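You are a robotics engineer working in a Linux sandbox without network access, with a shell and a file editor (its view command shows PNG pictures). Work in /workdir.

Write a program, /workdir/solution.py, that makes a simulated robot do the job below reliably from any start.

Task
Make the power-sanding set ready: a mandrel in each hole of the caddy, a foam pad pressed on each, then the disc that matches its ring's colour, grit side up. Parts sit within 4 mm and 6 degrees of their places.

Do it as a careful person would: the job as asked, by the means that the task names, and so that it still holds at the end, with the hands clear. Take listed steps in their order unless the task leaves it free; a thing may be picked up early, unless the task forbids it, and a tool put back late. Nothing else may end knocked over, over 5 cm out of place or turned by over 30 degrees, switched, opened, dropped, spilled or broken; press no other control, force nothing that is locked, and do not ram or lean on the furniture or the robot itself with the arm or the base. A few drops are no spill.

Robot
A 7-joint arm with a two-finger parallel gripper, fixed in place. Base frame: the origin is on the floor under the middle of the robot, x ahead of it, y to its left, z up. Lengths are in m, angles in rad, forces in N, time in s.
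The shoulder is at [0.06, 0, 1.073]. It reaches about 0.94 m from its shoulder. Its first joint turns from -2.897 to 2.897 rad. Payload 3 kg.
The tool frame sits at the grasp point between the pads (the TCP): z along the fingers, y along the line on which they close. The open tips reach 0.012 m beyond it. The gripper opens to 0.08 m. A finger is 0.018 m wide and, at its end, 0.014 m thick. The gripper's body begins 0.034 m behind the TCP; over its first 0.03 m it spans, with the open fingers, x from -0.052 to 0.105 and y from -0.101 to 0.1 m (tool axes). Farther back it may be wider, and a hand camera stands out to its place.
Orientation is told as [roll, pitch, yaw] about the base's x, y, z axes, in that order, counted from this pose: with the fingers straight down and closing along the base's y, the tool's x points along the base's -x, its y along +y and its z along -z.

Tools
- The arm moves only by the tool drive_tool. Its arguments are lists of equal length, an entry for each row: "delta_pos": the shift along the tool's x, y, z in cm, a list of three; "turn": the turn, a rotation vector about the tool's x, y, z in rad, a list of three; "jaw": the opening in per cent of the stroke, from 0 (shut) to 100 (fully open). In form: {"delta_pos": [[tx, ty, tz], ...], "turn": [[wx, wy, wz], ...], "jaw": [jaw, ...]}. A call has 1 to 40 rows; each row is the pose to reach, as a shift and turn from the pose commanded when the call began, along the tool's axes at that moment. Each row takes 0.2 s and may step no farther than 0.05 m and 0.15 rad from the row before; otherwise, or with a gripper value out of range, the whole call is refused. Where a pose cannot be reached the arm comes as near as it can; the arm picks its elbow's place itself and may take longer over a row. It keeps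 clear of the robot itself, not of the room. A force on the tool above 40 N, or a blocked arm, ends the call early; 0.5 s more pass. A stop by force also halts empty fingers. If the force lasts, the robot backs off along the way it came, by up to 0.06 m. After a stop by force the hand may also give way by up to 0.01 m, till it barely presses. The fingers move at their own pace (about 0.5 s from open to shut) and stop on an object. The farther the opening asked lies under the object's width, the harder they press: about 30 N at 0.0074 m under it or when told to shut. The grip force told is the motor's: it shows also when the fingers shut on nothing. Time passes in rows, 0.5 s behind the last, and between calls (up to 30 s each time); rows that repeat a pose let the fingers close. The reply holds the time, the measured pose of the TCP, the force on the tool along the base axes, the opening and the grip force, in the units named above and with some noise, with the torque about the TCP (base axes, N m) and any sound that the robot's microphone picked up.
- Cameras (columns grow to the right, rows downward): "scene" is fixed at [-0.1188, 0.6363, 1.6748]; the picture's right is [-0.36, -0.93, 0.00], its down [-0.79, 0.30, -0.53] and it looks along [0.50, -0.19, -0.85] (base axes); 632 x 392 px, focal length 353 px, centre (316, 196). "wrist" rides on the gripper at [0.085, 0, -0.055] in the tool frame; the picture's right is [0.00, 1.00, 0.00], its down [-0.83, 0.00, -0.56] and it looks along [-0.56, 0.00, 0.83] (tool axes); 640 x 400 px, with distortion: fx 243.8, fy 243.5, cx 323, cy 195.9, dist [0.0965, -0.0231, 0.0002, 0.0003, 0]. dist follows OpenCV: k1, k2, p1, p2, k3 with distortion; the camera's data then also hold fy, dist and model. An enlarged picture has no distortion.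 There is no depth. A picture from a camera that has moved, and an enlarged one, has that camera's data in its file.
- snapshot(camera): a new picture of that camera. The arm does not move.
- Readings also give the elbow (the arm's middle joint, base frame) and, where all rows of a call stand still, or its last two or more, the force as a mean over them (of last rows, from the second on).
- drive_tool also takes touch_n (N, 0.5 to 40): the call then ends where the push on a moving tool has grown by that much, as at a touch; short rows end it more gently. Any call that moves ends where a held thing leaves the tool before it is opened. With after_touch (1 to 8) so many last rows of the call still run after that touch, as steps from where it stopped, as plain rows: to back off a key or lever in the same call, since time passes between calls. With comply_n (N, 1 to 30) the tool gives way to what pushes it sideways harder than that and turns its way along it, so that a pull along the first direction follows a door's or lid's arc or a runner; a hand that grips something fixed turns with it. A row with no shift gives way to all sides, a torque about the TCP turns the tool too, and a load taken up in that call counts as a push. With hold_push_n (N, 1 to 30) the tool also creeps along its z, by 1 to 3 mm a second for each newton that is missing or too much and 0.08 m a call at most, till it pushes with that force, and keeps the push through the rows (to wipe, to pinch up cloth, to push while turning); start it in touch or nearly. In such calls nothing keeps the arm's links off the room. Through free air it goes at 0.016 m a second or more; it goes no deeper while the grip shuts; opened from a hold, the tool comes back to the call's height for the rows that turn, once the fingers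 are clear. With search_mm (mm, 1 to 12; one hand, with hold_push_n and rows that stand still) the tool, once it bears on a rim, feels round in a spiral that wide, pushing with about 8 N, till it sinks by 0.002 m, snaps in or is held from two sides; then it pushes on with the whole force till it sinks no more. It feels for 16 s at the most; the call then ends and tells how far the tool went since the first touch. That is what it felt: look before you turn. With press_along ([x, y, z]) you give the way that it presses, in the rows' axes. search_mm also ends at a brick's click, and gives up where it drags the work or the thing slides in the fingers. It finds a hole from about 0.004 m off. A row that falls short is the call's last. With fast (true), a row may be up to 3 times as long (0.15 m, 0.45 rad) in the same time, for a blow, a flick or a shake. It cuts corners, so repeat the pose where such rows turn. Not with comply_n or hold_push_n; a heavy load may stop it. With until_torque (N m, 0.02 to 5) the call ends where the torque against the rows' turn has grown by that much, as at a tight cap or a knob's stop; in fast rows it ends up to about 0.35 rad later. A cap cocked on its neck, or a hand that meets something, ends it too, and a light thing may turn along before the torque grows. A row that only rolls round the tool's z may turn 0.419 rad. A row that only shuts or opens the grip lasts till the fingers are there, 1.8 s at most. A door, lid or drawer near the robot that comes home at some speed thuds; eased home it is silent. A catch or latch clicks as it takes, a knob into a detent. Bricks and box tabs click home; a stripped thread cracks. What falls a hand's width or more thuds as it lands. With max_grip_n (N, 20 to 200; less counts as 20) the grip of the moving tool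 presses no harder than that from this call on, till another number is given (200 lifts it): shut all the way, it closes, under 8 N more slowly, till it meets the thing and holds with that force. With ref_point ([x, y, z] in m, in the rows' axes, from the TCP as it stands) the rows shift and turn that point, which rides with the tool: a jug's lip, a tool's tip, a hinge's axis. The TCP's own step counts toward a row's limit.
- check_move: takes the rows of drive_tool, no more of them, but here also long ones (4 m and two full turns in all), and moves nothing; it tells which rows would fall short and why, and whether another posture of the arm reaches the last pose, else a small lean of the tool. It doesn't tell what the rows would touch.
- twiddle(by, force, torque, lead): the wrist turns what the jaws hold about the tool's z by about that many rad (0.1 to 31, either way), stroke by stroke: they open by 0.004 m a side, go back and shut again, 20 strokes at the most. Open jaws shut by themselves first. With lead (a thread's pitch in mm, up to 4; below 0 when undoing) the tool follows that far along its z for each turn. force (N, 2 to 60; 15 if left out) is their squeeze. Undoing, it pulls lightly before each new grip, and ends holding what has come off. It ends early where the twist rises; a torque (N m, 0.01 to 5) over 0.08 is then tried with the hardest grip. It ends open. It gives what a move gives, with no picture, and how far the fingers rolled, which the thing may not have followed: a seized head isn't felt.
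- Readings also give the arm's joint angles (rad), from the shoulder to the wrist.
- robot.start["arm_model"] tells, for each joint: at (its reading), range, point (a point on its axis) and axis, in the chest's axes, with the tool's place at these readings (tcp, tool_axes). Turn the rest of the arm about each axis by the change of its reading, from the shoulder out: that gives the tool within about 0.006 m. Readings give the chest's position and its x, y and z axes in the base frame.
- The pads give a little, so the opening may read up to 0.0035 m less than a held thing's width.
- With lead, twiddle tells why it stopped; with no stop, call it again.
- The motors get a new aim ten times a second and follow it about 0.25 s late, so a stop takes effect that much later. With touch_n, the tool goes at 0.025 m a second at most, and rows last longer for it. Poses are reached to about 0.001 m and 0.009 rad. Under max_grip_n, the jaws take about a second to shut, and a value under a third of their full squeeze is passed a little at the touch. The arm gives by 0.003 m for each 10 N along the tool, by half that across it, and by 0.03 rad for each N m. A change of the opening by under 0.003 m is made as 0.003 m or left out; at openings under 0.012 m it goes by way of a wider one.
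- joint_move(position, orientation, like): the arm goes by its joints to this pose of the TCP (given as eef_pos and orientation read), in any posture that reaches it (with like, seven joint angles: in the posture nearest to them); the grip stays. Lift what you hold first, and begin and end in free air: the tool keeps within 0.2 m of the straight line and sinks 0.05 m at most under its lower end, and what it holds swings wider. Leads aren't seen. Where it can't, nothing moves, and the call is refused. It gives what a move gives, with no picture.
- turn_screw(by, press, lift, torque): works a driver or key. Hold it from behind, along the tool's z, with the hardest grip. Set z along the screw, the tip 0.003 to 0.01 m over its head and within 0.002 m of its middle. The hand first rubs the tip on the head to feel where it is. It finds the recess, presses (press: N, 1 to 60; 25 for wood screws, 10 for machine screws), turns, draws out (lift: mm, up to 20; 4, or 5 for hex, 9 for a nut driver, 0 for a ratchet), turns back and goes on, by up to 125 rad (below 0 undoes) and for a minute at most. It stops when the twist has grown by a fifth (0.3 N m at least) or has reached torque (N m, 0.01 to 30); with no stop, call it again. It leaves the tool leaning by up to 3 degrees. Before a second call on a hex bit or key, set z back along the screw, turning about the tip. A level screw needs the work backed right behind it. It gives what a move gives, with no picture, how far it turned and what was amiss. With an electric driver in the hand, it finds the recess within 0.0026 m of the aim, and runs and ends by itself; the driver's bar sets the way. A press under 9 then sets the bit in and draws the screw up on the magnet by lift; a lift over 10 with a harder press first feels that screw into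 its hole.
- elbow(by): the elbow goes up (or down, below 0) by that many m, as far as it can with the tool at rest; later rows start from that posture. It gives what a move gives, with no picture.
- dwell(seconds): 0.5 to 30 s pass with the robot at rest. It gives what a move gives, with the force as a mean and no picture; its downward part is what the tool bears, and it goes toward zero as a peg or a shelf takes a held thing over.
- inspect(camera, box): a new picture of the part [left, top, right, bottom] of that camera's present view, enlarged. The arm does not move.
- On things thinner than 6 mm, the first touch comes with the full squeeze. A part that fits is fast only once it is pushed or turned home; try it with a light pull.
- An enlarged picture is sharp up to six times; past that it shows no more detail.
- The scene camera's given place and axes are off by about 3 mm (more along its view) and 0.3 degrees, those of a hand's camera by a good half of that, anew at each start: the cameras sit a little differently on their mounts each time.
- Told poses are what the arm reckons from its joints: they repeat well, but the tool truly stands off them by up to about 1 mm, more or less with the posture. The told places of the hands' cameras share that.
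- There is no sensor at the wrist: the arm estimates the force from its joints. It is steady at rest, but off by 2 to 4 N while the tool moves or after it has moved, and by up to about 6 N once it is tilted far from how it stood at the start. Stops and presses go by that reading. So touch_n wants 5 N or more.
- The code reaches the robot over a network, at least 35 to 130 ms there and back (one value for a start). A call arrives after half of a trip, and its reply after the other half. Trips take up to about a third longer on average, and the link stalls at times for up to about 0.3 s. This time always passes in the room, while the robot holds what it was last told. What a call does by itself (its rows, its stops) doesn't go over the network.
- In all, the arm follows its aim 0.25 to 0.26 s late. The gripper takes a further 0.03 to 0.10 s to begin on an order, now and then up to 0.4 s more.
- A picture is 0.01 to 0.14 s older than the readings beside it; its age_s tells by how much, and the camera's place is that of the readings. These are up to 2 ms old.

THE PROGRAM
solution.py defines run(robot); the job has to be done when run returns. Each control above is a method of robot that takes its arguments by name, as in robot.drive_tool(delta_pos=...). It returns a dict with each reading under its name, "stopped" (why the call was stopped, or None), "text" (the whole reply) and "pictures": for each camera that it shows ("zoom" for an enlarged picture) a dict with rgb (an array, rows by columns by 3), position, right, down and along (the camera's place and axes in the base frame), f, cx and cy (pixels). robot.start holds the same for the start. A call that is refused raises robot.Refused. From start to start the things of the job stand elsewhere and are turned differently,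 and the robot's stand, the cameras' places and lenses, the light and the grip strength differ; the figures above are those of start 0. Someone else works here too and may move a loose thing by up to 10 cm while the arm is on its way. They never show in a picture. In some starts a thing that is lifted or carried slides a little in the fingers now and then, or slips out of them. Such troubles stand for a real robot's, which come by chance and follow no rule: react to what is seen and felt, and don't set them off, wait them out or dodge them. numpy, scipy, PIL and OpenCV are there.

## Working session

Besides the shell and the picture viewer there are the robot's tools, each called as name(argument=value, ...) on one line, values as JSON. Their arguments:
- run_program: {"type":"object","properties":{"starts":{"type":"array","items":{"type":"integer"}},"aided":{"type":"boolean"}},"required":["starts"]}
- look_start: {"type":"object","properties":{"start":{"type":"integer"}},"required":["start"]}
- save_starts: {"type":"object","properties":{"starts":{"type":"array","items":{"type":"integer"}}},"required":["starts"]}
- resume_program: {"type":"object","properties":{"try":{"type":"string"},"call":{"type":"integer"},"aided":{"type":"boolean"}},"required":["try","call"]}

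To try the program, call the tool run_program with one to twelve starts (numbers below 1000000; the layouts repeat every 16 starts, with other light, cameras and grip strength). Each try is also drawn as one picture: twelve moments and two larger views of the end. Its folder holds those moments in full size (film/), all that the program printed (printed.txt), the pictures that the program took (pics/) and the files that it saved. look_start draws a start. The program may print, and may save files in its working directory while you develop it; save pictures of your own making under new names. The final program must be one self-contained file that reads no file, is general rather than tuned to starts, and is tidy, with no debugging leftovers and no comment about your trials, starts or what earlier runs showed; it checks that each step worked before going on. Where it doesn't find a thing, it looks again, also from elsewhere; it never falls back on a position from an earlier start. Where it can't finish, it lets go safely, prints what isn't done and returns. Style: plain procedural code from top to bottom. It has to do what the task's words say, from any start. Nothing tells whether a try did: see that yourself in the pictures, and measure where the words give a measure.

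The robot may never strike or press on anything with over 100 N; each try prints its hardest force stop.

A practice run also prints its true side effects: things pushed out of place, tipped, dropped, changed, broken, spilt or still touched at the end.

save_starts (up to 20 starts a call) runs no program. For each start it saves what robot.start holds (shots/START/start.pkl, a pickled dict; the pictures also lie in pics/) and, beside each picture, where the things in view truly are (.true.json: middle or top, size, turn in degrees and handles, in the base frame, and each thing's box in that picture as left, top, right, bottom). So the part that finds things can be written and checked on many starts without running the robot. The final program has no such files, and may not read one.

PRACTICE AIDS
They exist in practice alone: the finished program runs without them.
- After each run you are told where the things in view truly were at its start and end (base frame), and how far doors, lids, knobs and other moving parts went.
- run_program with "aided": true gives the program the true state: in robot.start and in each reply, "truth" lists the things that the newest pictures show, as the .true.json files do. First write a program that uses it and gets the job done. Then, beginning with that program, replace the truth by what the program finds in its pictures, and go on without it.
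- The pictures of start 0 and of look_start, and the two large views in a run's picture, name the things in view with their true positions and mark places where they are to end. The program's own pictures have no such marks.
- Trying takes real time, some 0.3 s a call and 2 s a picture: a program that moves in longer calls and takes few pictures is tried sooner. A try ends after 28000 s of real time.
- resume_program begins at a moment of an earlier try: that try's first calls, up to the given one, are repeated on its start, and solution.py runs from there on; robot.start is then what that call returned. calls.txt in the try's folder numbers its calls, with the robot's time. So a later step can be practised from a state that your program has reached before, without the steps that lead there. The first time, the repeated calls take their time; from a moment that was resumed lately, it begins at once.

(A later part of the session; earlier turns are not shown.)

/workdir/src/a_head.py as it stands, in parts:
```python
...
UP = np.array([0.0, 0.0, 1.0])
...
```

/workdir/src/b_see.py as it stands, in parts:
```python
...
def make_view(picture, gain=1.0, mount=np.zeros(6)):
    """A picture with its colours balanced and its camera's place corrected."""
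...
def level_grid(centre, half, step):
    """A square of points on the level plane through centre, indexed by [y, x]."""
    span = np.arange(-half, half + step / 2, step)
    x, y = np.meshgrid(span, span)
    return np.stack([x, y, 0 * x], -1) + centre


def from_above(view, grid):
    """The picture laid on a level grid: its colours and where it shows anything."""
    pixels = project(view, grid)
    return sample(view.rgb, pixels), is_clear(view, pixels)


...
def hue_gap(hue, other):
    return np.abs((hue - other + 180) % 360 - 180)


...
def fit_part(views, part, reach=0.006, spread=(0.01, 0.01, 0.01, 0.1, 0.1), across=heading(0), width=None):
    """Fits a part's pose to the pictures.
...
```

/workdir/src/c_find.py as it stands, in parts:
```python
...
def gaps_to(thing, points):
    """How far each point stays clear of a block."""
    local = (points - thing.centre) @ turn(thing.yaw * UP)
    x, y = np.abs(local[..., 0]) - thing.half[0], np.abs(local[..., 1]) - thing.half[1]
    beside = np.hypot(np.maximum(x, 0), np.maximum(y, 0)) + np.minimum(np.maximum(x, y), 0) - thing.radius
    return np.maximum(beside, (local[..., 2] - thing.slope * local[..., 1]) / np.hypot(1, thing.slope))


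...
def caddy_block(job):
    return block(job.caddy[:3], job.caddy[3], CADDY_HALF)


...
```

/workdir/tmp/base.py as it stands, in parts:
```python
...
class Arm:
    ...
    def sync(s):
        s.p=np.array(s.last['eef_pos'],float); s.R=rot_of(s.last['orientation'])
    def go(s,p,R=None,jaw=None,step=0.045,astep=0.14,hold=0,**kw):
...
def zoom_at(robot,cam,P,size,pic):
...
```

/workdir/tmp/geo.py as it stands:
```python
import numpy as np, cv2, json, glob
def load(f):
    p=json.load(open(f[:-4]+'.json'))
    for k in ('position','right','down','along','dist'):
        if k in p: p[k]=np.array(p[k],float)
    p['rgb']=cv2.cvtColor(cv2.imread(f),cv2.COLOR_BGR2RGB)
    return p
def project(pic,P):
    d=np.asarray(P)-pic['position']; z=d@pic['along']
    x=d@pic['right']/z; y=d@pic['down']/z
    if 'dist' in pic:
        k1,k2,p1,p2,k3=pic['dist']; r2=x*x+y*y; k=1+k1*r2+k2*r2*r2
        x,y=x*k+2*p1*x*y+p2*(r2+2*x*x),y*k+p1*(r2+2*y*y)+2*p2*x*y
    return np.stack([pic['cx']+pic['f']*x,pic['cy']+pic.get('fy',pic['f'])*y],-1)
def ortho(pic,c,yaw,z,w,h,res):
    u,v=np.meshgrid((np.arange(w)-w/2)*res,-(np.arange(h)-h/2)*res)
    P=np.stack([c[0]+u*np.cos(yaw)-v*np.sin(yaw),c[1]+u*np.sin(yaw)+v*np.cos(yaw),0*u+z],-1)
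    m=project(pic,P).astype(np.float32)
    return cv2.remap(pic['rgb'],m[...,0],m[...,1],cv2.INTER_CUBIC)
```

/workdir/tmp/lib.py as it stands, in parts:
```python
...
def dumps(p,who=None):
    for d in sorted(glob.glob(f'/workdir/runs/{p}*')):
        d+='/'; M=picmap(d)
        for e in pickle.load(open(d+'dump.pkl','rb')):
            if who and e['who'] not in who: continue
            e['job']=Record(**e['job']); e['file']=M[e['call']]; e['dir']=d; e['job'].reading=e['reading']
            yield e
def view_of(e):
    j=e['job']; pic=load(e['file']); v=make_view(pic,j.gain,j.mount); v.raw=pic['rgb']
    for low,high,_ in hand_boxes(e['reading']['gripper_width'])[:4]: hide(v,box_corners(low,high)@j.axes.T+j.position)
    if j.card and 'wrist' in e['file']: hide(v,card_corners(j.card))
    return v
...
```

```bash
cd /workdir && cat >> tmp/base.py <<'E'
def tz(robot,P):
    r=robot.snapshot(camera='wrist')
    return sorted([(t['name'][:1],t['centre'],t['tilt']) for t in r['truth'] if np.linalg.norm(np.array(t['centre'])[:2]-np.array(P)[:2])<0.03])
def pull(a,robot,P,zg,jaw=44,tag=''):
    a.go([P[0],P[1],zg+0.03],jaw=85,hold=3); a.go([P[0],P[1],zg],step=0.02)
    a.go(a.p,jaw=jaw,hold=4)
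    a.go(a.p+[0,0,0.008],step=0.004,hold=2)
    print(tag,'pull',tz(robot,P),a.last.get('mean force'))
    a.go(a.p-[0,0,0.0075],step=0.004,hold=2); a.go(a.p,jaw=85,hold=4); a.go(a.p+[0,0,0.03])
def push(a,robot,P,ztop,N):
    a.go([P[0],P[1],ztop+0.04],jaw=0,hold=4); a.go([P[0],P[1],ztop+0.0125],step=0.01,hold=2); f0=np.array(a.last['mean force'])
    a.go(a.p,hold=10,hold_push_n=N); a.sync(); z=a.p[2]
    a.go(a.p,hold=2); print('push',N,np.round(a.last['mean force']-f0,1),z,[(k,a.last[k]) for k in a.last if 'hear' in k])
    a.go([P[0],P[1],ztop+0.05])
E
cat tmp/base.py > solution.py && cat >> solution.py <<'E'
def run(robot):
    r=robot.dwell(seconds=0.5); robot.start.update(r); a=Arm(robot)
    P=[0.5335,0.4975]
    pull(a,robot,P,0.8145,tag='first')
    pull(a,robot,P,0.8145,tag='second')
    for N in (5,9,13,17,22,28,9):
        push(a,robot,P,0.811,N)
        pull(a,robot,P,0.8145,tag=N)
E
```

```text
(no output)
```

resume_program(try="012_start2", call=304, aided=true)

```text
start 2: the program ran to its end; ended at 563 s after 108 calls; force stops 0; side effects: none; picture: runs/017_start2/film.png
truly, at the start (base frame, m): mandrel caddy middle [0.514, 0.403, 0.758], turned 45.0 degrees; foam pad middle [0.526, 0.169, 0.746], turned 57.0 degrees; abrasive disc middle [0.826, 0.249, 0.76], turned -45.0 degrees; sanding mandrel middle [0.225, 0.436, 0.763], turned 73.0 degrees; foam pad middle [0.676, 0.057, 0.755], turned 22.0 degrees; abrasive disc middle [0.714, 0.253, 0.76], turned -45.0 degrees; sanding mandrel middle [0.326, 0.746, 0.763], turned -84.0 degrees; foam pad middle [0.726, -0.047, 0.752], turned 26.0 degrees; abrasive disc middle [0.884, 0.191, 0.76], turned -45.0 degrees; sanding mandrel middle [0.331, 0.345, 0.763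], turned -37.0 degrees; foam pad middle [0.597, 0.202, 0.754], turned -142.0 degrees; abrasive disc middle [0.83, 0.138, 0.76], turned -45.0 degrees; sanding mandrel middle [0.376, 0.656, 0.772], turned -45.0 degrees; foam pad middle [0.718, 0.142, 0.755], turned -45.0 degrees; abrasive disc middle [0.772, 0.195, 0.76], turned -45.0 degrees; sanding mandrel middle [0.44, 0.593, 0.772], turned -45.0 degrees
truly, at the end (base frame, m): mandrel caddy middle [0.514, 0.403, 0.758], turned 45.0 degrees; sanding mandrel middle [0.42, 0.384, 0.776], turned -6.0 degrees; foam pad middle [0.534, 0.496, 0.805], turned 81.0 degrees; abrasive disc middle [0.826, 0.249, 0.76], turned -45.0 degrees; sanding mandrel middle [0.541, 0.376, 0.776], turned 45.0 degrees; foam pad middle [0.676, 0.057, 0.755], turned 22.0 degrees; abrasive disc middle [0.714, 0.253, 0.76], turned -45.0 degrees; sanding mandrel middle [0.532, 0.498, 0.776], turned -81.0 degrees; foam pad middle [0.598, 0.434, 0.805], turned 92.0 degrees; abrasive disc middle [0.884, 0.191, 0.76], turned -45.0 degrees; sanding mandrel middle [0.598, 0.433, 0.776], turned -47.0 degrees; foam pad middle [0.597, 0.202, 0.754], turned -142.0 degrees; abrasive disc middle [0.83, 0.138, 0.76], turned -45.0 degrees; sanding mandrel middle [0.475, 0.441, 0.776], turned -67.0 degrees; foam pad middle [0.718, 0.142, 0.755], turned -45.0 degrees; abrasive disc middle [0.772, 0.195, 0.76], turned -45.0 degrees
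first pull [('f', [0.532, 0.498, 0.812], 0), ('s', [0.532, 0.498, 0.782], 0)] [0.38, 0.24, -0.85]
second pull [('f', [0.532, 0.498, 0.812], 0), ('s', [0.532, 0.498, 0.783], 0)] [0.42, 0.76, -1.18]
push 5 [-0.6  0.8  1.9] 0.8234 []
5 pull [('f', [0.532, 0.497, 0.813], 0), ('s', [0.532, 0.498, 0.776], 0)] [2.25, 0.36, -0.61]
push 9 [-0.4  0.7  2.2] 0.8234 []
9 pull [('f', [0.532, 0.497, 0.813], 0), ('s', [0.532, 0.497, 0.776], 0)] [0.19, 0.48, -1.02]
push 13 [-0.3 -0.9  5.2] 0.8232 []
13 pull [('f', [0.533, 0.497, 0.813], 1), ('s', [0.533, 0.497, 0.783], 1)] [-0.56, 0.41, -1.18]
push 17 [-1.3  0.1  5.2] 0.8233 []
17 pull [('f', [0.533, 0.497, 0.814], 2), ('s', [0.533, 0.497, 0.783], 3)] [-0.13, -0.01, -0.33]
push 22 [-0.5  0.6  5.1] 0.8231 []
22 pull [('f', [0.533, 0.497, 0.813], 0), ('s', [0.532, 0.497, 0.783], 0)] [-0.63, 0.51, -1.18]
push 28 [-0.3  0.5  7. ] 0.8233 []
28 pull [('f', [0.534, 0.496, 0.813], 2), ('s', [0.532, 0.497, 0.783], 2)] [-0.35, 0.69, 0.13]
push 9 [  4.5   6.9 -17.5] 0.8233 []
9 pull [('f', [0.534, 0.497, 0.813], 3), ('s', [0.532, 0.498, 0.776], 0)] [0.44, 0.36, -0.34]
```

```bash
cd /workdir && python3 - <<'E'
s=open('tmp/base.py').read()
s=s[:s.index('def pull(')]
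s+='''def free(a,p,jaw):
    a.go(a.p+[0,0,0.03],hold=2); a.sync(); a.go(p,jaw=jaw,hold=4); a.sync(); a.go(p,hold=2); a.sync()
def pull(a,robot,P,zg,jaw=44,tag='',back=0.0075):
    free(a,[P[0],P[1],zg+0.03],85); a.go([P[0],P[1],zg],step=0.02,hold=2); z=a.last['eef_pos'][2]
    a.go(a.p,jaw=jaw,hold=4); f=a.last.get('mean force')
    a.go(a.p+[0,0,0.008],step=0.004,hold=2)
    print(tag,'pull z',z,f,tz(robot,P))
    a.go(a.p-[0,0,back],step=0.004,hold=3); print('    back',a.last.get('mean force')); a.go(a.p,jaw=85,hold=4)
def push(a,robot,P,ztop,N):
    free(a,[P[0],P[1],ztop+0.04],0); a.go([P[0],P[1],ztop+0.015],step=0.01,hold=2); f0=np.array(a.last['mean force'])
    a.go(a.p,hold=14,hold_push_n=N); a.sync(); z=a.p[2]
    a.go(a.p,hold=2); print('push',N,np.round(a.last['mean force']-f0,1),z,[(k,a.last[k]) for k in a.last if 'hear' in k],tz(robot,P))
'''
open('tmp/base.py','w').write(s)
E
cat tmp/base.py > solution.py && cat >> solution.py <<'E'
def run(robot):
    r=robot.dwell(seconds=0.5); robot.start.update(r); a=Arm(robot)
    P=np.array([0.5335,0.4975]); y=a.R[:2,1]
    for k in range(3): pull(a,robot,P,0.8145,tag='centred',back=0.006)
    pull(a,robot,P+0.0015*y,0.8145,tag='off',back=0.006)
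    pull(a,robot,P,0.8145,tag='centred',back=0.006)
    for N in (5,10,15,22,30,10):
        push(a,robot,P,0.811,N)
        pull(a,robot,P,0.8145,tag=N,back=0.006)
E
```

```text
(no output)
```

resume_program(try="012_start2", call=304, aided=true)

```text
start 2: the program ran to its end; ended at 615 s after 142 calls; force stops 0; side effects: none; picture: runs/018_start2/film.png
truly, at the start (base frame, m): mandrel caddy middle [0.514, 0.403, 0.758], turned 45.0 degrees; foam pad middle [0.526, 0.169, 0.746], turned 57.0 degrees; abrasive disc middle [0.826, 0.249, 0.76], turned -45.0 degrees; sanding mandrel middle [0.225, 0.436, 0.763], turned 73.0 degrees; foam pad middle [0.676, 0.057, 0.755], turned 22.0 degrees; abrasive disc middle [0.714, 0.253, 0.76], turned -45.0 degrees; sanding mandrel middle [0.326, 0.746, 0.763], turned -84.0 degrees; foam pad middle [0.726, -0.047, 0.752], turned 26.0 degrees; abrasive disc middle [0.884, 0.191, 0.76], turned -45.0 degrees; sanding mandrel middle [0.331, 0.345, 0.763], turned -37.0 degrees; foam pad middle [0.597, 0.202, 0.754], turned -142.0 degrees; abrasive disc middle [0.83, 0.138, 0.76], turned -45.0 degrees; sanding mandrel middle [0.376, 0.656, 0.772], turned -45.0 degrees; foam pad middle [0.718, 0.142, 0.755], turned -45.0 degrees; abrasive disc middle [0.772, 0.195, 0.76], turned -45.0 degrees; sanding mandrel middle [0.44, 0.593, 0.772], turned -45.0 degrees
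truly, at the end (base frame, m): mandrel caddy middle [0.514, 0.403, 0.758], turned 45.0 degrees; sanding mandrel middle [0.42, 0.384, 0.776], turned -6.0 degrees; foam pad middle [0.533, 0.498, 0.805], turned 81.0 degrees; abrasive disc middle [0.826, 0.249, 0.76], turned -45.0 degrees; sanding mandrel middle [0.541, 0.376, 0.776], turned 45.0 degrees; foam pad middle [0.676, 0.057, 0.755], turned 22.0 degrees; abrasive disc middle [0.714, 0.253, 0.76], turned -45.0 degrees; sanding mandrel middle [0.532, 0.497, 0.776], turned -74.0 degrees; foam pad middle [0.598, 0.434, 0.805], turned 92.0 degrees; abrasive disc middle [0.884, 0.191, 0.76], turned -45.0 degrees; sanding mandrel middle [0.598, 0.433, 0.776], turned -47.0 degrees; foam pad middle [0.597, 0.202, 0.754], turned -142.0 degrees; abrasive disc middle [0.83, 0.138, 0.76], turned -45.0 degrees; sanding mandrel middle [0.475, 0.441, 0.776], turned -67.0 degrees; foam pad middle [0.718, 0.142, 0.755], turned -45.0 degrees; abrasive disc middle [0.772, 0.195, 0.76], turned -45.0 degrees
centred pull z 0.815 [0.83, -0.51, 2.21] [('f', [0.531, 0.498, 0.812], 0), ('s', [0.532, 0.498, 0.783], 0)]
    back [0.6, -0.47, 0.06]
centred pull z 0.8149 [-0.94, -0.72, 1.59] [('f', [0.531, 0.497, 0.812], 0), ('s', [0.532, 0.498, 0.783], 0)]
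    back [0.28, 0.92, -0.25]
centred pull z 0.8141 [0.75, 0.48, 1.84] [('f', [0.532, 0.498, 0.812], 0), ('s', [0.532, 0.498, 0.783], 0)]
    back [-0.36, -0.27, -0.31]
off pull z 0.8143 [-0.5, 2.51, 2.26] [('f', [0.532, 0.496, 0.812], 0), ('s', [0.532, 0.497, 0.776], 0)]
    back [0.69, 0.54, 0.32]
centred pull z 0.8143 [-0.16, 0.87, 0.08] [('f', [0.532, 0.497, 0.813], 0), ('s', [0.532, 0.497, 0.776], 0)]
    back [-0.3, -0.14, 0.6]
push 5 [-1.2 -0.3  5. ] 0.8233 [] [('f', [0.532, 0.497, 0.805], 1), ('s', [0.532, 0.497, 0.776], 1)]
5 pull z 0.8148 [0.38, -1.73, 2.19] [('f', [0.532, 0.498, 0.812], 0), ('s', [0.532, 0.498, 0.776], 0)]
    back [-0.66, -0.26, -0.35]
push 10 [-0.8 -2.1 10.5] 0.823 [] [('f', [0.533, 0.498, 0.805], 1), ('s', [0.532, 0.498, 0.776], 1)]
10 pull z 0.8143 [-0.04, -0.95, 1.5] [('f', [0.532, 0.498, 0.811], 0), ('s', [0.532, 0.498, 0.782], 0)]
    back [0.77, -0.04, 0.15]
push 15 [-0.3 -1.6 14.9] 0.8232 [] [('f', [0.533, 0.499, 0.805], 1), ('s', [0.532, 0.498, 0.776], 1)]
15 pull z 0.8142 [-0.01, 0.09, 0.3] [('f', [0.532, 0.497, 0.812], 0), ('s', [0.532, 0.497, 0.782], 0)]
    back [0.5, 0.44, 0.69]
push 22 [-2.6 -5.4 22.4] 0.8231 [] [('f', [0.533, 0.498, 0.805], 1), ('s', [0.532, 0.498, 0.776], 1)]
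22 pull z 0.8148 [-0.05, 0.79, -0.08] [('f', [0.532, 0.498, 0.814], 0), ('s', [0.532, 0.497, 0.776], 0)]
    back [1.47, 0.14, 0.88]
push 30 [-3.9 -7.2 30.2] 0.8232 [] [('f', [0.534, 0.499, 0.805], 1), ('s', [0.533, 0.498, 0.776], 1)]
30 pull z 0.8143 [-0.63, 0.64, 1.65] [('f', [0.533, 0.498, 0.812], 0), ('s', [0.532, 0.497, 0.783], 0)]
    back [0.18, 1.14, -0.15]
push 10 [ 0.1 -1.9 10.8] 0.8231 [] [('f', [0.533, 0.498, 0.805], 1), ('s', [0.532, 0.498, 0.776], 1)]
10 pull z 0.8151 [-0.19, 0.33, 1.41] [('f', [0.533, 0.498, 0.812], 0), ('s', [0.532, 0.497, 0.782], 0)]
    back [0.4, -0.55, 0.79]
```

```bash
cd /workdir && cat src/a_head.py src/b_see.py tmp/base.py > solution.py && cat >> solution.py <<'E'
def meas(a,robot,P):
    free(a,[P[0],P[1],0.87],85)
    r=robot.snapshot(camera='wrist')
    z=zoom_at(robot,'wrist',[P[0],P[1],0.805],0.16,r['pictures']['wrist'])
    f=fit_part([make_view(z['pictures']['zoom'])],Record(kind='pad',top=np.array([P[0],P[1],0.811]),axis=UP),0.004,(.004,.004,.001,.02,.02))
    return f.top[:2]
def pull2(a,robot,P,zg=0.8145):
    a.go([P[0],P[1],zg],step=0.02,hold=2); f0=np.array(a.last['mean force'])
    a.go(a.p,jaw=54,hold=6); f=a.last['mean force']-f0
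    a.go(a.p+[0,0,0.006],step=0.003,hold=2)
    t=tz(robot,P)
    a.go(a.p-[0,0,0.005],step=0.003,hold=2); a.go(a.p,jaw=85,hold=4)
    return 'BOND' if t[1][1][2]>0.7775 else 'loose', np.round(f,1), t[0][1][2], t[1][1][2]
def push2(a,robot,P,ztop,N):
    free(a,[P[0],P[1],ztop+0.04],0); a.go([P[0],P[1],ztop+0.015],step=0.01,hold=2); f0=np.array(a.last['mean force'])
    a.go(a.p,hold=14,hold_push_n=N); a.sync()
    a.go(a.p,hold=2); return np.round(a.last['mean force']-f0,1)
def run(robot):
    r=robot.dwell(seconds=0.5); robot.start.update(r); a=Arm(robot)
    P0=np.array([0.5335,0.4975]); m0=meas(a,robot,P0)
    print('first',pull2(a,robot,P0))
    P=P0
    for N in (22,)*7+(14,)*7+(8,8,7,7,6,6)[:0]:
        F=push2(a,robot,P,0.811,N)
        P=P0+meas(a,robot,P0)-m0
        print(N,F,np.round((P-P0)*1e3,1),*pull2(a,robot,P))
E
```

```text
(no output)
```

resume_program(try="012_start2", call=304, aided=true)

```text
start 2: the program ran to its end; ended at 761 s after 250 calls; force stops 0; side effects: none; picture: runs/019_start2/film.png
truly, at the start (base frame, m): mandrel caddy middle [0.514, 0.403, 0.758], turned 45.0 degrees; foam pad middle [0.526, 0.169, 0.746], turned 57.0 degrees; abrasive disc middle [0.826, 0.249, 0.76], turned -45.0 degrees; sanding mandrel middle [0.225, 0.436, 0.763], turned 73.0 degrees; foam pad middle [0.676, 0.057, 0.755], turned 22.0 degrees; abrasive disc middle [0.714, 0.253, 0.76], turned -45.0 degrees; sanding mandrel middle [0.326, 0.746, 0.763], turned -84.0 degrees; foam pad middle [0.726, -0.047, 0.752], turned 26.0 degrees; abrasive disc middle [0.884, 0.191, 0.76], turned -45.0 degrees; sanding mandrel middle [0.331, 0.345, 0.763], turned -37.0 degrees; foam pad middle [0.597, 0.202, 0.754], turned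 -142.0 degrees; abrasive disc middle [0.83, 0.138, 0.76], turned -45.0 degrees; sanding mandrel middle [0.376, 0.656, 0.772], turned -45.0 degrees; foam pad middle [0.718, 0.142, 0.755], turned -45.0 degrees; abrasive disc middle [0.772, 0.195, 0.76], turned -45.0 degrees; sanding mandrel middle [0.44, 0.593, 0.772], turned -45.0 degrees
truly, at the end (base frame, m): mandrel caddy middle [0.514, 0.403, 0.758], turned 45.0 degrees; sanding mandrel middle [0.42, 0.385, 0.776], turned -6.0 degrees; foam pad middle [0.531, 0.498, 0.805], turned 81.0 degrees; abrasive disc middle [0.826, 0.249, 0.76], turned -45.0 degrees; sanding mandrel middle [0.541, 0.376, 0.776], turned 45.0 degrees; foam pad middle [0.676, 0.057, 0.755], turned 22.0 degrees; abrasive disc middle [0.714, 0.253, 0.76], turned -45.0 degrees; sanding mandrel middle [0.532, 0.497, 0.776], turned -74.0 degrees; foam pad middle [0.599, 0.435, 0.805], turned 92.0 degrees; abrasive disc middle [0.884, 0.191, 0.76], turned -45.0 degrees; sanding mandrel middle [0.598, 0.433, 0.776], turned -47.0 degrees; foam pad middle [0.597, 0.202, 0.754], turned -142.0 degrees; abrasive disc middle [0.83, 0.138, 0.76], turned -45.0 degrees; sanding mandrel middle [0.475, 0.441, 0.776], turned -67.0 degrees; foam pad middle [0.718, 0.142, 0.755], turned -45.0 degrees; abrasive disc middle [0.772, 0.195, 0.76], turned -45.0 degrees
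first ('BOND', array([0.6, 0.2, 1.8]), 0.81, 0.781)
22 [-3.8 -4.8 21.3] [-0.2  0.5] BOND [-0.3  0.1  0.4] 0.81 0.781
22 [-2.6 -4.9 21.7] [-0.1  0.4] BOND [-0.4 -0.5  0.8] 0.81 0.781
22 [-3.2 -5.1 22.8] [-0.3  0.4] BOND [0. 0. 0.] 0.81 0.781
22 [-2.2 -1.8 22. ] [0. 0.] BOND [-0.1 -0.   1.6] 0.81 0.781
22 [-3.  -5.2 21.2] [-0.2  0.6] loose [ 0.7 -0.4  2.2] 0.811 0.776
22 [-3.4 -4.5 22.7] [-0.5  0.9] BOND [-0.2 -0.2  1.2] 0.811 0.781
22 [-4.1 -6.4 21.1] [-0.6  0.8] loose [ 0.2 -0.1  0.7] 0.811 0.776
14 [-3.5 -3.  14.1] [-0.7  1.2] BOND [0.1 0.1 1. ] 0.81 0.781
14 [-3.  -3.1 13.9] [-0.4  1.4] BOND [-0.9 -0.6  1.5] 0.81 0.781
14 [-1.8 -2.8 14.8] [-0.5  1.2] BOND [0.1 0.2 1.5] 0.811 0.781
14 [-0. -3. 14.] [-0.7  1.2] BOND [-0.3  0.2  0.8] 0.811 0.782
14 [-0.2 -3.1 12.8] [-0.6  1.3] BOND [ 0.2 -1.1  1.4] 0.81 0.781
14 [-2.6 -1.6 14.2] [-0.5  1.3] BOND [-1.  -0.8  0.9] 0.81 0.781
14 [-1.8 -4.1 15.8] [1.3 0.9] BOND [ 0.2 -0.1  1.1] 0.809 0.78
```

```bash
cd /workdir && python3 - <<'E'
s=open('solution.py').read()
s=s[:s.index('def run(robot)')]
open('tmp/bond.py','w').write(s)
s+='''
def push3(a,robot,P,ztop,N,slow,comp=True):
    free(a,[P[0],P[1],ztop+0.04],0); a.go([P[0],P[1],ztop+0.015],step=0.01,hold=4); f0=np.array(a.last['mean force'])
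    a.go(a.p,hold=8,hold_push_n=6); a.sync()
    for k in range(8):
        a.go(a.p,hold=3); F=a.last['mean force']-f0
        if abs(F[2]-N)<1.5 and np.linalg.norm(F[:2])<1.5: break
        a.go(a.p+[*(F[:2]*0.00012*comp),np.clip((F[2]-N)*0.0003,-0.002,0.002)],hold=1)
    if slow: a.go(a.p+[0,0,N*0.0003],step=0.0005)
    return np.round(F,1),k
def run(robot):
    r=robot.dwell(seconds=0.5); robot.start.update(r); a=Arm(robot)
    P0=np.array([0.5335,0.4975]); m0=meas(a,robot,P0)
    P=P0
    for N,slow,comp in [(30,0,1)]*5+[(30,1,0)]*4:
        F=push3(a,robot,P,0.811,N,slow,comp)
        P=P0+meas(a,robot,P0)-m0
        print(N,slow,comp,F,np.round((P-P0)*1e3,1),*pull2(a,robot,P))
    push3(a,robot,P,0.811,12,1)
    y=a.R[:,1]*[1,1,0]
    free(a,[*(P+0.042*y[:2]),0.85],0); a.go([*a.p[:2],0.8135],hold=4); f0=np.array(a.last['mean force'])
    a.go(a.p-0.002*y)
    for i in range(14):
        a.go(a.p-0.001*y,hold=3); print(i,np.round((a.last['mean force']-f0)@y,1),tz(robot,P) if i%2 else '')
'''
open('solution.py','w').write(s)
E
```

```text
(no output)
```

resume_program(try="012_start2", call=304, aided=true)

```text
start 2: the program ran to its end; ended at 862 s after 341 calls; force stops 0; side effects: sm pad0 is still touched; picture: runs/020_start2/film.png
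truly, at the start (base frame, m): mandrel caddy middle [0.514, 0.403, 0.758], turned 45.0 degrees; foam pad middle [0.526, 0.169, 0.746], turned 57.0 degrees; abrasive disc middle [0.826, 0.249, 0.76], turned -45.0 degrees; sanding mandrel middle [0.225, 0.436, 0.763], turned 73.0 degrees; foam pad middle [0.676, 0.057, 0.755], turned 22.0 degrees; abrasive disc middle [0.714, 0.253, 0.76], turned -45.0 degrees; sanding mandrel middle [0.326, 0.746, 0.763], turned -84.0 degrees; foam pad middle [0.726, -0.047, 0.752], turned 26.0 degrees; abrasive disc middle [0.884, 0.191, 0.76], turned -45.0 degrees; sanding mandrel middle [0.331, 0.345, 0.763], turned -37.0 degrees; foam pad middle [0.597, 0.202, 0.754], turned -142.0 degrees; abrasive disc middle [0.83, 0.138, 0.76], turned -45.0 degrees; sanding mandrel middle [0.376, 0.656, 0.772], turned -45.0 degrees; foam pad middle [0.718, 0.142, 0.755], turned -45.0 degrees; abrasive disc middle [0.772, 0.195, 0.76], turned -45.0 degrees; sanding mandrel middle [0.44, 0.593, 0.772], turned -45.0 degrees
truly, at the end (base frame, m): mandrel caddy middle [0.515, 0.406, 0.758], turned 45.0 degrees; sanding mandrel middle [0.42, 0.387, 0.776], turned -5.0 degrees; foam pad middle [0.532, 0.504, 0.805], turned 86.0 degrees; abrasive disc middle [0.826, 0.249, 0.76], turned -45.0 degrees; sanding mandrel middle [0.542, 0.38, 0.776], turned 45.0 degrees; foam pad middle [0.676, 0.057, 0.755], turned 22.0 degrees; abrasive disc middle [0.714, 0.253, 0.76], turned -45.0 degrees; sanding mandrel middle [0.532, 0.502, 0.776], turned -70.0 degrees; foam pad middle [0.599, 0.438, 0.805], turned 92.0 degrees; abrasive disc middle [0.884, 0.191, 0.76], turned -45.0 degrees; sanding mandrel middle [0.598, 0.437, 0.776], turned -46.0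 degrees; foam pad middle [0.597, 0.202, 0.754], turned -142.0 degrees; abrasive disc middle [0.83, 0.138, 0.76], turned -45.0 degrees; sanding mandrel middle [0.476, 0.444, 0.776], turned -67.0 degrees; foam pad middle [0.718, 0.142, 0.755], turned -45.0 degrees; abrasive disc middle [0.772, 0.195, 0.76], turned -45.0 degrees
30 0 1 (array([-2.6, -3.5, 27.4]), 7) [-0.1 -0.1] BOND [ 0.3 -0.2  0.7] 0.81 0.781
30 0 1 (array([-1.6, -2.3, 26.9]), 7) [-0.1  0. ] loose [-0.6 -1.9  1.4] 0.81 0.776
30 0 1 (array([-2.4, -3. , 28.4]), 7) [-0.1  0.7] BOND [-0.8  0.   0.1] 0.811 0.782
30 0 1 (array([-3.2, -3.3, 26.4]), 7) [0.1 0.1] loose [ 0.2 -1.2  1.7] 0.81 0.776
30 0 1 (array([-2.6, -1.2, 27.3]), 7) [0.  0.4] BOND [ 0.  -0.1  0.8] 0.81 0.781
30 1 0 (array([-6.7, -6.4, 29.5]), 7) [0.3 0.8] BOND [-0.1 -0.6  1.1] 0.81 0.781
30 1 0 (array([-5.5, -6.2, 29.6]), 7) [0.3 1. ] BOND [-0.4 -1.2  1.5] 0.81 0.78
30 1 0 (array([-5.4, -9. , 29.2]), 7) [0.3 1. ] loose [-0.9 -1.   1.6] 0.81 0.776
30 1 0 (array([-8.3, -7.6, 28.7]), 7) [0.6 1.4] BOND [ 0.2 -0.5  0.6] 0.811 0.782
0 0.2 
1 1.8 [('f', [0.532, 0.499, 0.805], 1), ('s', [0.533, 0.499, 0.776], 1)]
2 1.9 
3 5.0 [('f', [0.533, 0.5, 0.805], 3), ('s', [0.533, 0.499, 0.776], 3)]
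4 6.0 
5 8.6 [('f', [0.533, 0.501, 0.805], 3), ('s', [0.533, 0.499, 0.776], 3)]
6 9.1 
7 11.0 [('f', [0.533, 0.501, 0.805], 4), ('s', [0.533, 0.499, 0.776], 4)]
8 13.1 
9 15.0 [('f', [0.533, 0.502, 0.805], 4), ('s', [0.533, 0.499, 0.776], 4)]
10 15.3 
11 15.4 [('f', [0.532, 0.503, 0.805], 4), ('s', [0.533, 0.5, 0.776], 4)]
12 14.3 
13 14.9 [('f', [0.532, 0.504, 0.805], 4), ('s', [0.532, 0.502, 0.776], 4)]
```

```bash
cd /workdir && cat tmp/bond.py > solution.py && cat >> solution.py <<'E'
def side(a,robot,P,sgn):
    y=a.R[:,1]*[1,1,0]*sgn
    free(a,[*(P+0.042*y[:2]),0.85],0); a.go([*a.p[:2],0.8135],hold=4); f0=np.array(a.last['mean force'])
    a.go(a.p-0.008*y,step=0.002,hold=3); t=tz(robot,P); F=np.round((a.last['mean force']-f0)@y,1)
    a.go(a.p+0.008*y,step=0.002)
    return F,t
def run(robot):
    r=robot.dwell(seconds=0.5); robot.start.update(r); a=Arm(robot)
    P0=np.array([0.5335,0.4975]); m0=meas(a,robot,P0)
    P=P0
    print(*side(a,robot,P,1))
    for k,N in enumerate((30,)*6+(22,)*4):
        P=P0+meas(a,robot,P0)-m0
        F=push2(a,robot,P,0.811,N)
        P=P0+meas(a,robot,P0)-m0
        print(N,F,np.round((P-P0)*1e3,1),*side(a,robot,P,(-1)**(k+1)))
E
```

```text
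(no output)
```

resume_program(try="012_start2", call=304, aided=true)

```text
start 2: the program ran to its end; ended at 719 s after 243 calls; force stops 0; side effects: none; picture: runs/021_start2/film.png
truly, at the start (base frame, m): mandrel caddy middle [0.514, 0.403, 0.758], turned 45.0 degrees; foam pad middle [0.526, 0.169, 0.746], turned 57.0 degrees; abrasive disc middle [0.826, 0.249, 0.76], turned -45.0 degrees; sanding mandrel middle [0.225, 0.436, 0.763], turned 73.0 degrees; foam pad middle [0.676, 0.057, 0.755], turned 22.0 degrees; abrasive disc middle [0.714, 0.253, 0.76], turned -45.0 degrees; sanding mandrel middle [0.326, 0.746, 0.763], turned -84.0 degrees; foam pad middle [0.726, -0.047, 0.752], turned 26.0 degrees; abrasive disc middle [0.884, 0.191, 0.76], turned -45.0 degrees; sanding mandrel middle [0.331, 0.345, 0.763], turned -37.0 degrees; foam pad middle [0.597, 0.202, 0.754], turned -142.0 degrees; abrasive disc middle [0.83, 0.138, 0.76], turned -45.0 degrees; sanding mandrel middle [0.376, 0.656, 0.772], turned -45.0 degrees; foam pad middle [0.718, 0.142, 0.755], turned -45.0 degrees; abrasive disc middle [0.772, 0.195, 0.76], turned -45.0 degrees; sanding mandrel middle [0.44, 0.593, 0.772], turned -45.0 degrees
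truly, at the end (base frame, m): mandrel caddy middle [0.514, 0.403, 0.758], turned 45.0 degrees; sanding mandrel middle [0.42, 0.385, 0.776], turned -6.0 degrees; foam pad middle [0.532, 0.498, 0.805], turned 70.0 degrees; abrasive disc middle [0.826, 0.249, 0.76], turned -45.0 degrees; sanding mandrel middle [0.541, 0.376, 0.776], turned 45.0 degrees; foam pad middle [0.676, 0.057, 0.755], turned 22.0 degrees; abrasive disc middle [0.714, 0.253, 0.76], turned -45.0 degrees; sanding mandrel middle [0.532, 0.498, 0.776], turned -85.0 degrees; foam pad middle [0.599, 0.435, 0.805], turned 92.0 degrees; abrasive disc middle [0.884, 0.191, 0.76], turned -45.0 degrees; sanding mandrel middle [0.598, 0.433, 0.776], turned -47.0 degrees; foam pad middle [0.597, 0.202, 0.754], turned -142.0 degrees; abrasive disc middle [0.83, 0.138, 0.76], turned -45.0 degrees; sanding mandrel middle [0.475, 0.441, 0.776], turned -67.0 degrees; foam pad middle [0.718, 0.142, 0.755], turned -45.0 degrees; abrasive disc middle [0.772, 0.195, 0.76], turned -45.0 degrees
6.0 [('f', [0.532, 0.5, 0.805], 3), ('s', [0.532, 0.498, 0.776], 3)]
30 [-5.  -7.8 30.2] [-0.4  0.4] 5.3 [('f', [0.532, 0.495, 0.805], 3), ('s', [0.532, 0.497, 0.776], 3)]
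30 [-5.8 -5.9 31.6] [-0.1  0.4] 5.7 [('f', [0.532, 0.5, 0.805], 3), ('s', [0.532, 0.498, 0.776], 3)]
30 [-5.8 -8.  30.6] [-0.3  0.7] 3.7 [('f', [0.532, 0.496, 0.805], 2), ('s', [0.532, 0.497, 0.776], 2)]
30 [-4.4 -6.4 29. ] [0.1 0.3] 5.8 [('f', [0.533, 0.5, 0.805], 3), ('s', [0.533, 0.498, 0.776], 3)]
30 [-4.6 -8.2 30.5] [-0.1  0.9] 3.8 [('f', [0.532, 0.496, 0.805], 2), ('s', [0.532, 0.497, 0.776], 2)]
30 [-4.8 -7.  30.8] [-0.   0.7] 6.6 [('f', [0.533, 0.5, 0.805], 3), ('s', [0.533, 0.498, 0.776], 3)]
22 [-1.8 -5.3 21.9] [-0.2  0.7] 0.9 [('f', [0.532, 0.496, 0.805], 2), ('s', [0.533, 0.497, 0.776], 2)]
22 [-3.  -5.5 21.2] [0.2 0.5] 4.2 [('f', [0.532, 0.5, 0.805], 3), ('s', [0.532, 0.498, 0.776], 3)]
22 [-4.4 -5.7 23.5] [-0.2  0.7] 1.6 [('f', [0.532, 0.496, 0.805], 2), ('s', [0.532, 0.497, 0.776], 2)]
22 [-3.5 -6.1 22.8] [0.4 0.4] 6.0 [('f', [0.533, 0.5, 0.805], 3), ('s', [0.533, 0.498, 0.776], 3)]
```

```bash
cd /workdir && cat tmp/bond.py > solution.py && cat >> solution.py <<'E'
def lift(a,robot,P,jaw):
    free(a,[P[0],P[1],0.84],85); a.go([P[0],P[1],0.8],step=0.02,hold=2)
    a.go(a.p,jaw=jaw,hold=6); g=a.last['gripper_force']; F=[]
    for i in range(8):
        a.go(a.p+[0,0,0.0006],hold=5); F.append(a.last['mean force'][2])
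    t=tz(robot,P)
    a.go(a.p-[0,0,0.004],step=0.003,hold=2); a.go(a.p,jaw=85,hold=4)
    return g,np.round(F,1),t[0][1][2]
def run(robot):
    r=robot.dwell(seconds=0.5); robot.start.update(r); a=Arm(robot)
    P=np.array([0.476,0.4415])
    print('none',*lift(a,robot,P,59))
    print('none',*lift(a,robot,P,40))
    for N,jaw in ((30,59),(30,59),(30,40),(30,40),(22,59),(14,59)):
        F=push2(a,robot,P,0.799,N)
        print(N,F,*lift(a,robot,P,jaw))
E
```

```text
(no output)
```

resume_program(try="012_start2", call=304, aided=true)

```text
start 2: the program ran to its end; ended at 680 s after 165 calls; force stops 0; side effects: none; picture: runs/022_start2/film.png
truly, at the start (base frame, m): mandrel caddy middle [0.514, 0.403, 0.758], turned 45.0 degrees; foam pad middle [0.526, 0.169, 0.746], turned 57.0 degrees; abrasive disc middle [0.826, 0.249, 0.76], turned -45.0 degrees; sanding mandrel middle [0.225, 0.436, 0.763], turned 73.0 degrees; foam pad middle [0.676, 0.057, 0.755], turned 22.0 degrees; abrasive disc middle [0.714, 0.253, 0.76], turned -45.0 degrees; sanding mandrel middle [0.326, 0.746, 0.763], turned -84.0 degrees; foam pad middle [0.726, -0.047, 0.752], turned 26.0 degrees; abrasive disc middle [0.884, 0.191, 0.76], turned -45.0 degrees; sanding mandrel middle [0.331, 0.345, 0.763], turned -37.0 degrees; foam pad middle [0.597, 0.202, 0.754], turned -142.0 degrees; abrasive disc middle [0.83, 0.138, 0.76], turned -45.0 degrees; sanding mandrel middle [0.376, 0.656, 0.772], turned -45.0 degrees; foam pad middle [0.718, 0.142, 0.755], turned -45.0 degrees; abrasive disc middle [0.772, 0.195, 0.76], turned -45.0 degrees; sanding mandrel middle [0.44, 0.593, 0.772], turned -45.0 degrees
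truly, at the end (base frame, m): mandrel caddy middle [0.514, 0.403, 0.758], turned 45.0 degrees; sanding mandrel middle [0.42, 0.384, 0.776], turned -6.0 degrees; foam pad middle [0.532, 0.497, 0.805], turned 80.0 degrees; abrasive disc middle [0.826, 0.249, 0.76], turned -45.0 degrees; sanding mandrel middle [0.541, 0.376, 0.776], turned 45.0 degrees; foam pad middle [0.676, 0.057, 0.755], turned 22.0 degrees; abrasive disc middle [0.714, 0.253, 0.76], turned -45.0 degrees; sanding mandrel middle [0.532, 0.498, 0.776], turned -75.0 degrees; foam pad middle [0.598, 0.434, 0.805], turned 92.0 degrees; abrasive disc middle [0.884, 0.191, 0.76], turned -45.0 degrees; sanding mandrel middle [0.598, 0.433, 0.776], turned -47.0 degrees; foam pad middle [0.597, 0.202, 0.754], turned -142.0 degrees; abrasive disc middle [0.83, 0.138, 0.76], turned -45.0 degrees; sanding mandrel middle [0.476, 0.441, 0.776], turned -64.0 degrees; foam pad middle [0.718, 0.142, 0.755], turned -45.0 degrees; abrasive disc middle [0.772, 0.195, 0.76], turned -45.0 degrees
none 1.2 [ 0.2  0.1 -0.3 -0.3 -0.5 -0.6 -0.1 -0.1] 0.78
none 17.7 [-1.  -1.  -1.  -0.9 -0.9 -0.2 -0.  -0. ] 0.78
30 [-5.4 -8.  31.1] 1.1 [ 0.9 -0.3 -0.8 -0.9 -0.7 -0.1 -0.1 -0.4] 0.78
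30 [-3.8 -6.9 30. ] 1.1 [-0.7 -0.1 -1.1 -1.1 -1.4 -1.3 -1.3 -1.4] 0.78
30 [-3.8 -8.8 30.2] 16.4 [ 0.3  0.4 -0.1 -1.  -1.  -0.6 -1.4 -1.4] 0.78
30 [-3.4 -6.5 32.2] 16.2 [-0.7 -0.9 -0.3 -0.3  0.5 -0.5 -0.5 -1.2] 0.78
22 [-1.1 -5.2 20.8] 1.0 [-1.2 -1.1 -0.5 -0.5 -0.9 -0.7 -1.4 -1.5] 0.78
14 [-1.  -2.3 13.3] 0.8 [-1.  -1.6 -1.2 -1.2 -2.  -1.8 -1.8 -1.4] 0.78
```

```bash
cd /workdir
cd tmp && cat > t7.py <<'E'
from lib import *
for e in dumps('013_start8'):
    if 'wrist' not in e['file'] and e['call']%9: continue
    if e['call']>330: break
    j=e['job']
    if not hasattr(j,'caddy'): continue
    v=view_of(e)
    around = level_grid(np.array([*v.eye[:2], j.table]), 0.5, 0.01)
    rgb, usable = from_above(v, around)
    hsv = cv2.cvtColor(rgb, cv2.COLOR_RGB2HSV)[usable & (gaps_to(caddy_block(j), around) > 0.02)] if (usable & (gaps_to(caddy_block(j), around) > 0.02)).any() else np.zeros((0,3))
    w = hsv[(hue_gap(hsv[:, 0], WOOD_HUE) < 12) & (hsv[:, 1] > 0.2) & (hsv[:, 1] < 0.5) & (hsv[:, 2] > 0.2)]
    print(e['call'],e['file'][-9:-4],len(w),np.median(w,0) if len(w) else '', '%.2f'%v.rgb.mean(),end=' | ')
E
python3 t7.py
```

```text
3 wrist 2714 [36.2   0.41  0.64] 0.49 | 4 wrist 2500 [34.46  0.38  0.61] 0.48 | 7 wrist 2445 [34.39  0.39  0.59] 0.49 | 9 wrist 1080 [34.77  0.38  0.6 ] 0.47 | 11 wrist 771 [35.25  0.39  0.65] 0.49 | 13 wrist 702 [34.43  0.39  0.56] 0.47 | 15 wrist 1222 [34.57  0.39  0.69] 0.58 | 17 wrist 1451 [34.4   0.39  0.59] 0.44 | 21 wrist 3002 [34.69  0.39  0.5 ] 0.49 | 24 wrist 2136 [34.92  0.37  0.61] 0.51 | 27 wrist 2357 [34.59  0.37  0.59] 0.40 | 30 wrist 1723 [35.18  0.36  0.58] 0.36 | 33 wrist 2695 [34.98  0.38  0.59] 0.50 | 37 wrist 411 [33.38  0.36  0.33] 0.22 | 42 wrist 725 [34.38  0.36  0.61] 0.45 | 45 _zoom 121 [34.2   0.36  0.5 ] 0.37 | 54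 _zoom 161 [35.24  0.37  0.65] 0.60 | 73 wrist 521 [33.73  0.38  0.28] 0.22 | 82 wrist 1873 [34.9   0.38  0.63] 0.46 | 108 _zoom 129 [35.67  0.37  0.63] 0.45 | 156 wrist 2672 [34.93  0.38  0.59] 0.52 | 159 wrist 2306 [34.64  0.39  0.54] 0.51 | 162 wrist 2362 [35.09  0.37  0.61] 0.43 | 165 wrist 2645 [34.51  0.38  0.53] 0.35 | 168 wrist 1996 [34.82  0.36  0.61] 0.34 | 171 wrist 965 [36.2   0.37  0.73] 0.25 | 176 wrist 786 [34.33  0.41  0.28] 0.25 | 180 wrist 940 [34.55  0.37  0.51] 0.29 | 184 wrist 1080 [34.43  0.39  0.3 ] 0.23 | 188 wrist 1591 [34.59  0.38  0.53] 0.27 | 189 _zoom 312 [35.92  0.37  0.62] 0.32 | 193 wrist 2714 [34.92  0.37  0.62] 0.54 | 196 wrist 2255 [34.71  0.4   0.46] 0.43 | 199 wrist 2364 [35.16  0.37  0.59] 0.41 | 202 wrist 2600 [34.56  0.39  0.47] 0.31 | 205 wrist 1975 [34.86  0.37  0.58] 0.33 | 209 wrist 848 [34.3   0.41  0.29] 0.27 | 213 wrist 893 [34.46  0.38  0.51] 0.22 | 217 wrist 1353 [35.07  0.37  0.41] 0.25 | 222 wrist 571 [26.82  0.34  0.26] 0.21 | 227 wrist 2704 [34.93  0.37  0.64] 0.56 | 230 wrist 2268 [34.67  0.4   0.48] 0.45 | 233 wrist 2370 [35.16  0.37  0.62] 0.43 | 236 wrist 2653 [34.51  0.38  0.56] 0.37 | 239 wrist 2001 [34.82  0.36  0.6 ] 0.34 | 242 wrist 840 [34.22  0.37  0.49] 0.30 | 243 _zoom 110 [34.45  0.36  0.57] 0.43 | 274 wrist 1056 [34.71  0.37  0.64] 0.35 | 278 wrist 1230 [34.97  0.38  0.61] 0.36 | 279 _zoom 63 [34.18  0.37  0.61] 0.52 | 284 wrist 1196 [34.8   0.38  0.6 ] 0.35 | 297 _zoom 131 [36.51  0.36  0.77] 0.55 | 315 wrist 1866 [34.69  0.39  0.53] 0.37 | 324 _zoom 574 [36.26  0.38  0.65] 0.38 | 
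```

```bash
cd /workdir/tmp && cat t4.py; ls ../runs/009_start9/pics | head -30 | tr '\n' ' '; python3 -c "
import json;print(json.load(open('/workdir/runs/009_start9/truth.json'))['log'])" | cut -c1-600
```

```text
from lib import *
from t2 import draw,KIND
ims=[]
def drawblock(v,b,im,col):
    c=box_corners([*-b.half,0],[*b.half,0])[[0,2,6,4]]; c[:,2]=b.slope*c[:,1]; c=c@turn(b.yaw*UP).T+b.centre
    P=np.vstack([np.linspace(c[i],c[(i+1)%4],20) for i in range(4)])
    cv2.polylines(im,[np.int32(project(v,P).clip(-3000,3000))],True,col,1,cv2.LINE_AA)
if __name__=='__main__':
 for d,T in truths():
    t0=time.time()
    ws=sorted(glob.glob(d+'pics/*wrist.png'))
    cal=[make_view(load(f)) for f in ws[4:9]]
    pose,m,sh=fit_mount(cal,true_pose(T))
    p2=pose; rings,gain=read_rings(cal,pose)
    job=Record(rings=rings,caddy=p2,table=p2[2]-CADDY_HEIGHT)
    vs=[make_view(load(f),gain,m) for f in ws[1:4]]
    for v in vs: v.clear[262:,:235]=0; v.clear[262:,405:]=0
    card=find_card(job,vs)
    if card:
        for v in vs: hide(v,card_corners(card))
    fx=find_trays(job,vs); t1=time.time()
    out=[]
    for v in vs[::-1][:2]: pass
    v=vs[1]; parts=spot_parts(job,v,job.caddy,0.6)
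    im=load(ws[2])['rgb'].copy()
    for p in parts: draw(v,p,im)
    for b in fx+([card] if card else []): drawblock(v,b,im,(255,0,255))
    ims.append(im)
    err=[]
    for p in parts:
        mid=p.top-p.axis*(0.0235 if p.kind=='mandrel' else PROFILE[p.kind][1][1]/2)
        err.append(min(np.linalg.norm(mid-t['centre']) for t in T if KIND.get(t['name'])==p.kind)*1e3)
    print(d[-8:],'flip ok' if abs(np.sin((p2[3]-pose[3])/2))<.1 else 'FLIP',''.join(r[0] for r in rings),card is not None,len(fx),[sum(p.kind==k for p in parts) for k in PROFILE],np.sort(err)[-3:],'%.2f'%min(p.share for p in parts),'%.1f %.1f'%(t1-t0,time.time()-t1))
 while len(ims)%3: ims.append(ims[0]*0)
 cv2.imwrite('a.png',cv2.resize(np.vstack([np.hstack(ims[i:i+3]) for i in range(0,len(ims),3)])[...,::-1],None,fx=.75,fy=.75,interpolation=cv2.INTER_AREA))
000_scene.json 000_scene.png 000_wrist.json 000_wrist.png 003_wrist.json 003_wrist.png 004_scene.json 004_scene.png 006_wrist.json 006_wrist.png 009_wrist.json 009_wrist.png 010_scene.json 010_scene.png 012_wrist.json 012_wrist.png 015_wrist.json 015_wrist.png 017_wrist.json 017_wrist.png 019_wrist.json 019_wrist.png 022_wrist.json 022_wrist.png 026_zoom.json 026_zoom.png 028_wrist.json 028_wrist.png 029_zoom.json 029_zoom.png {'start': {'eef_pos': [0.3781, 0.2846, 1.0911], 'orientation': [0.0, 0.0, 0.0], 'joint angles': [0.712, -0.382, 0.017, 2.419, 0.007, 1.105, 0.723]}, 'm0': {'eef_pos': [0.1624, 0.5711, 1.1293], 'orientation': [-0.002, 0.218, 1.393], 'joint angles': [1.065, 0.223, 0.372, 1.609, -0.073, 1.543, 0.052]}, 's': {}, 'm1': {'eef_pos': [0.4873, 0.392, 1.1295], 'orientation': [-0.002, 0.218, 0.743], 'joint angles': [0.67, 0.209, 0.082, 1.609, -0.016, 1.541, 0.01]}, 'm2': {'eef_pos': [0.6379, 0.0539, 1.1298], 'orientation': [-0.002, 0.223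, 0.091], 'joint angles': [0.374, 0.225, -0.316, 1.6, 0.059, 1.552, 
```

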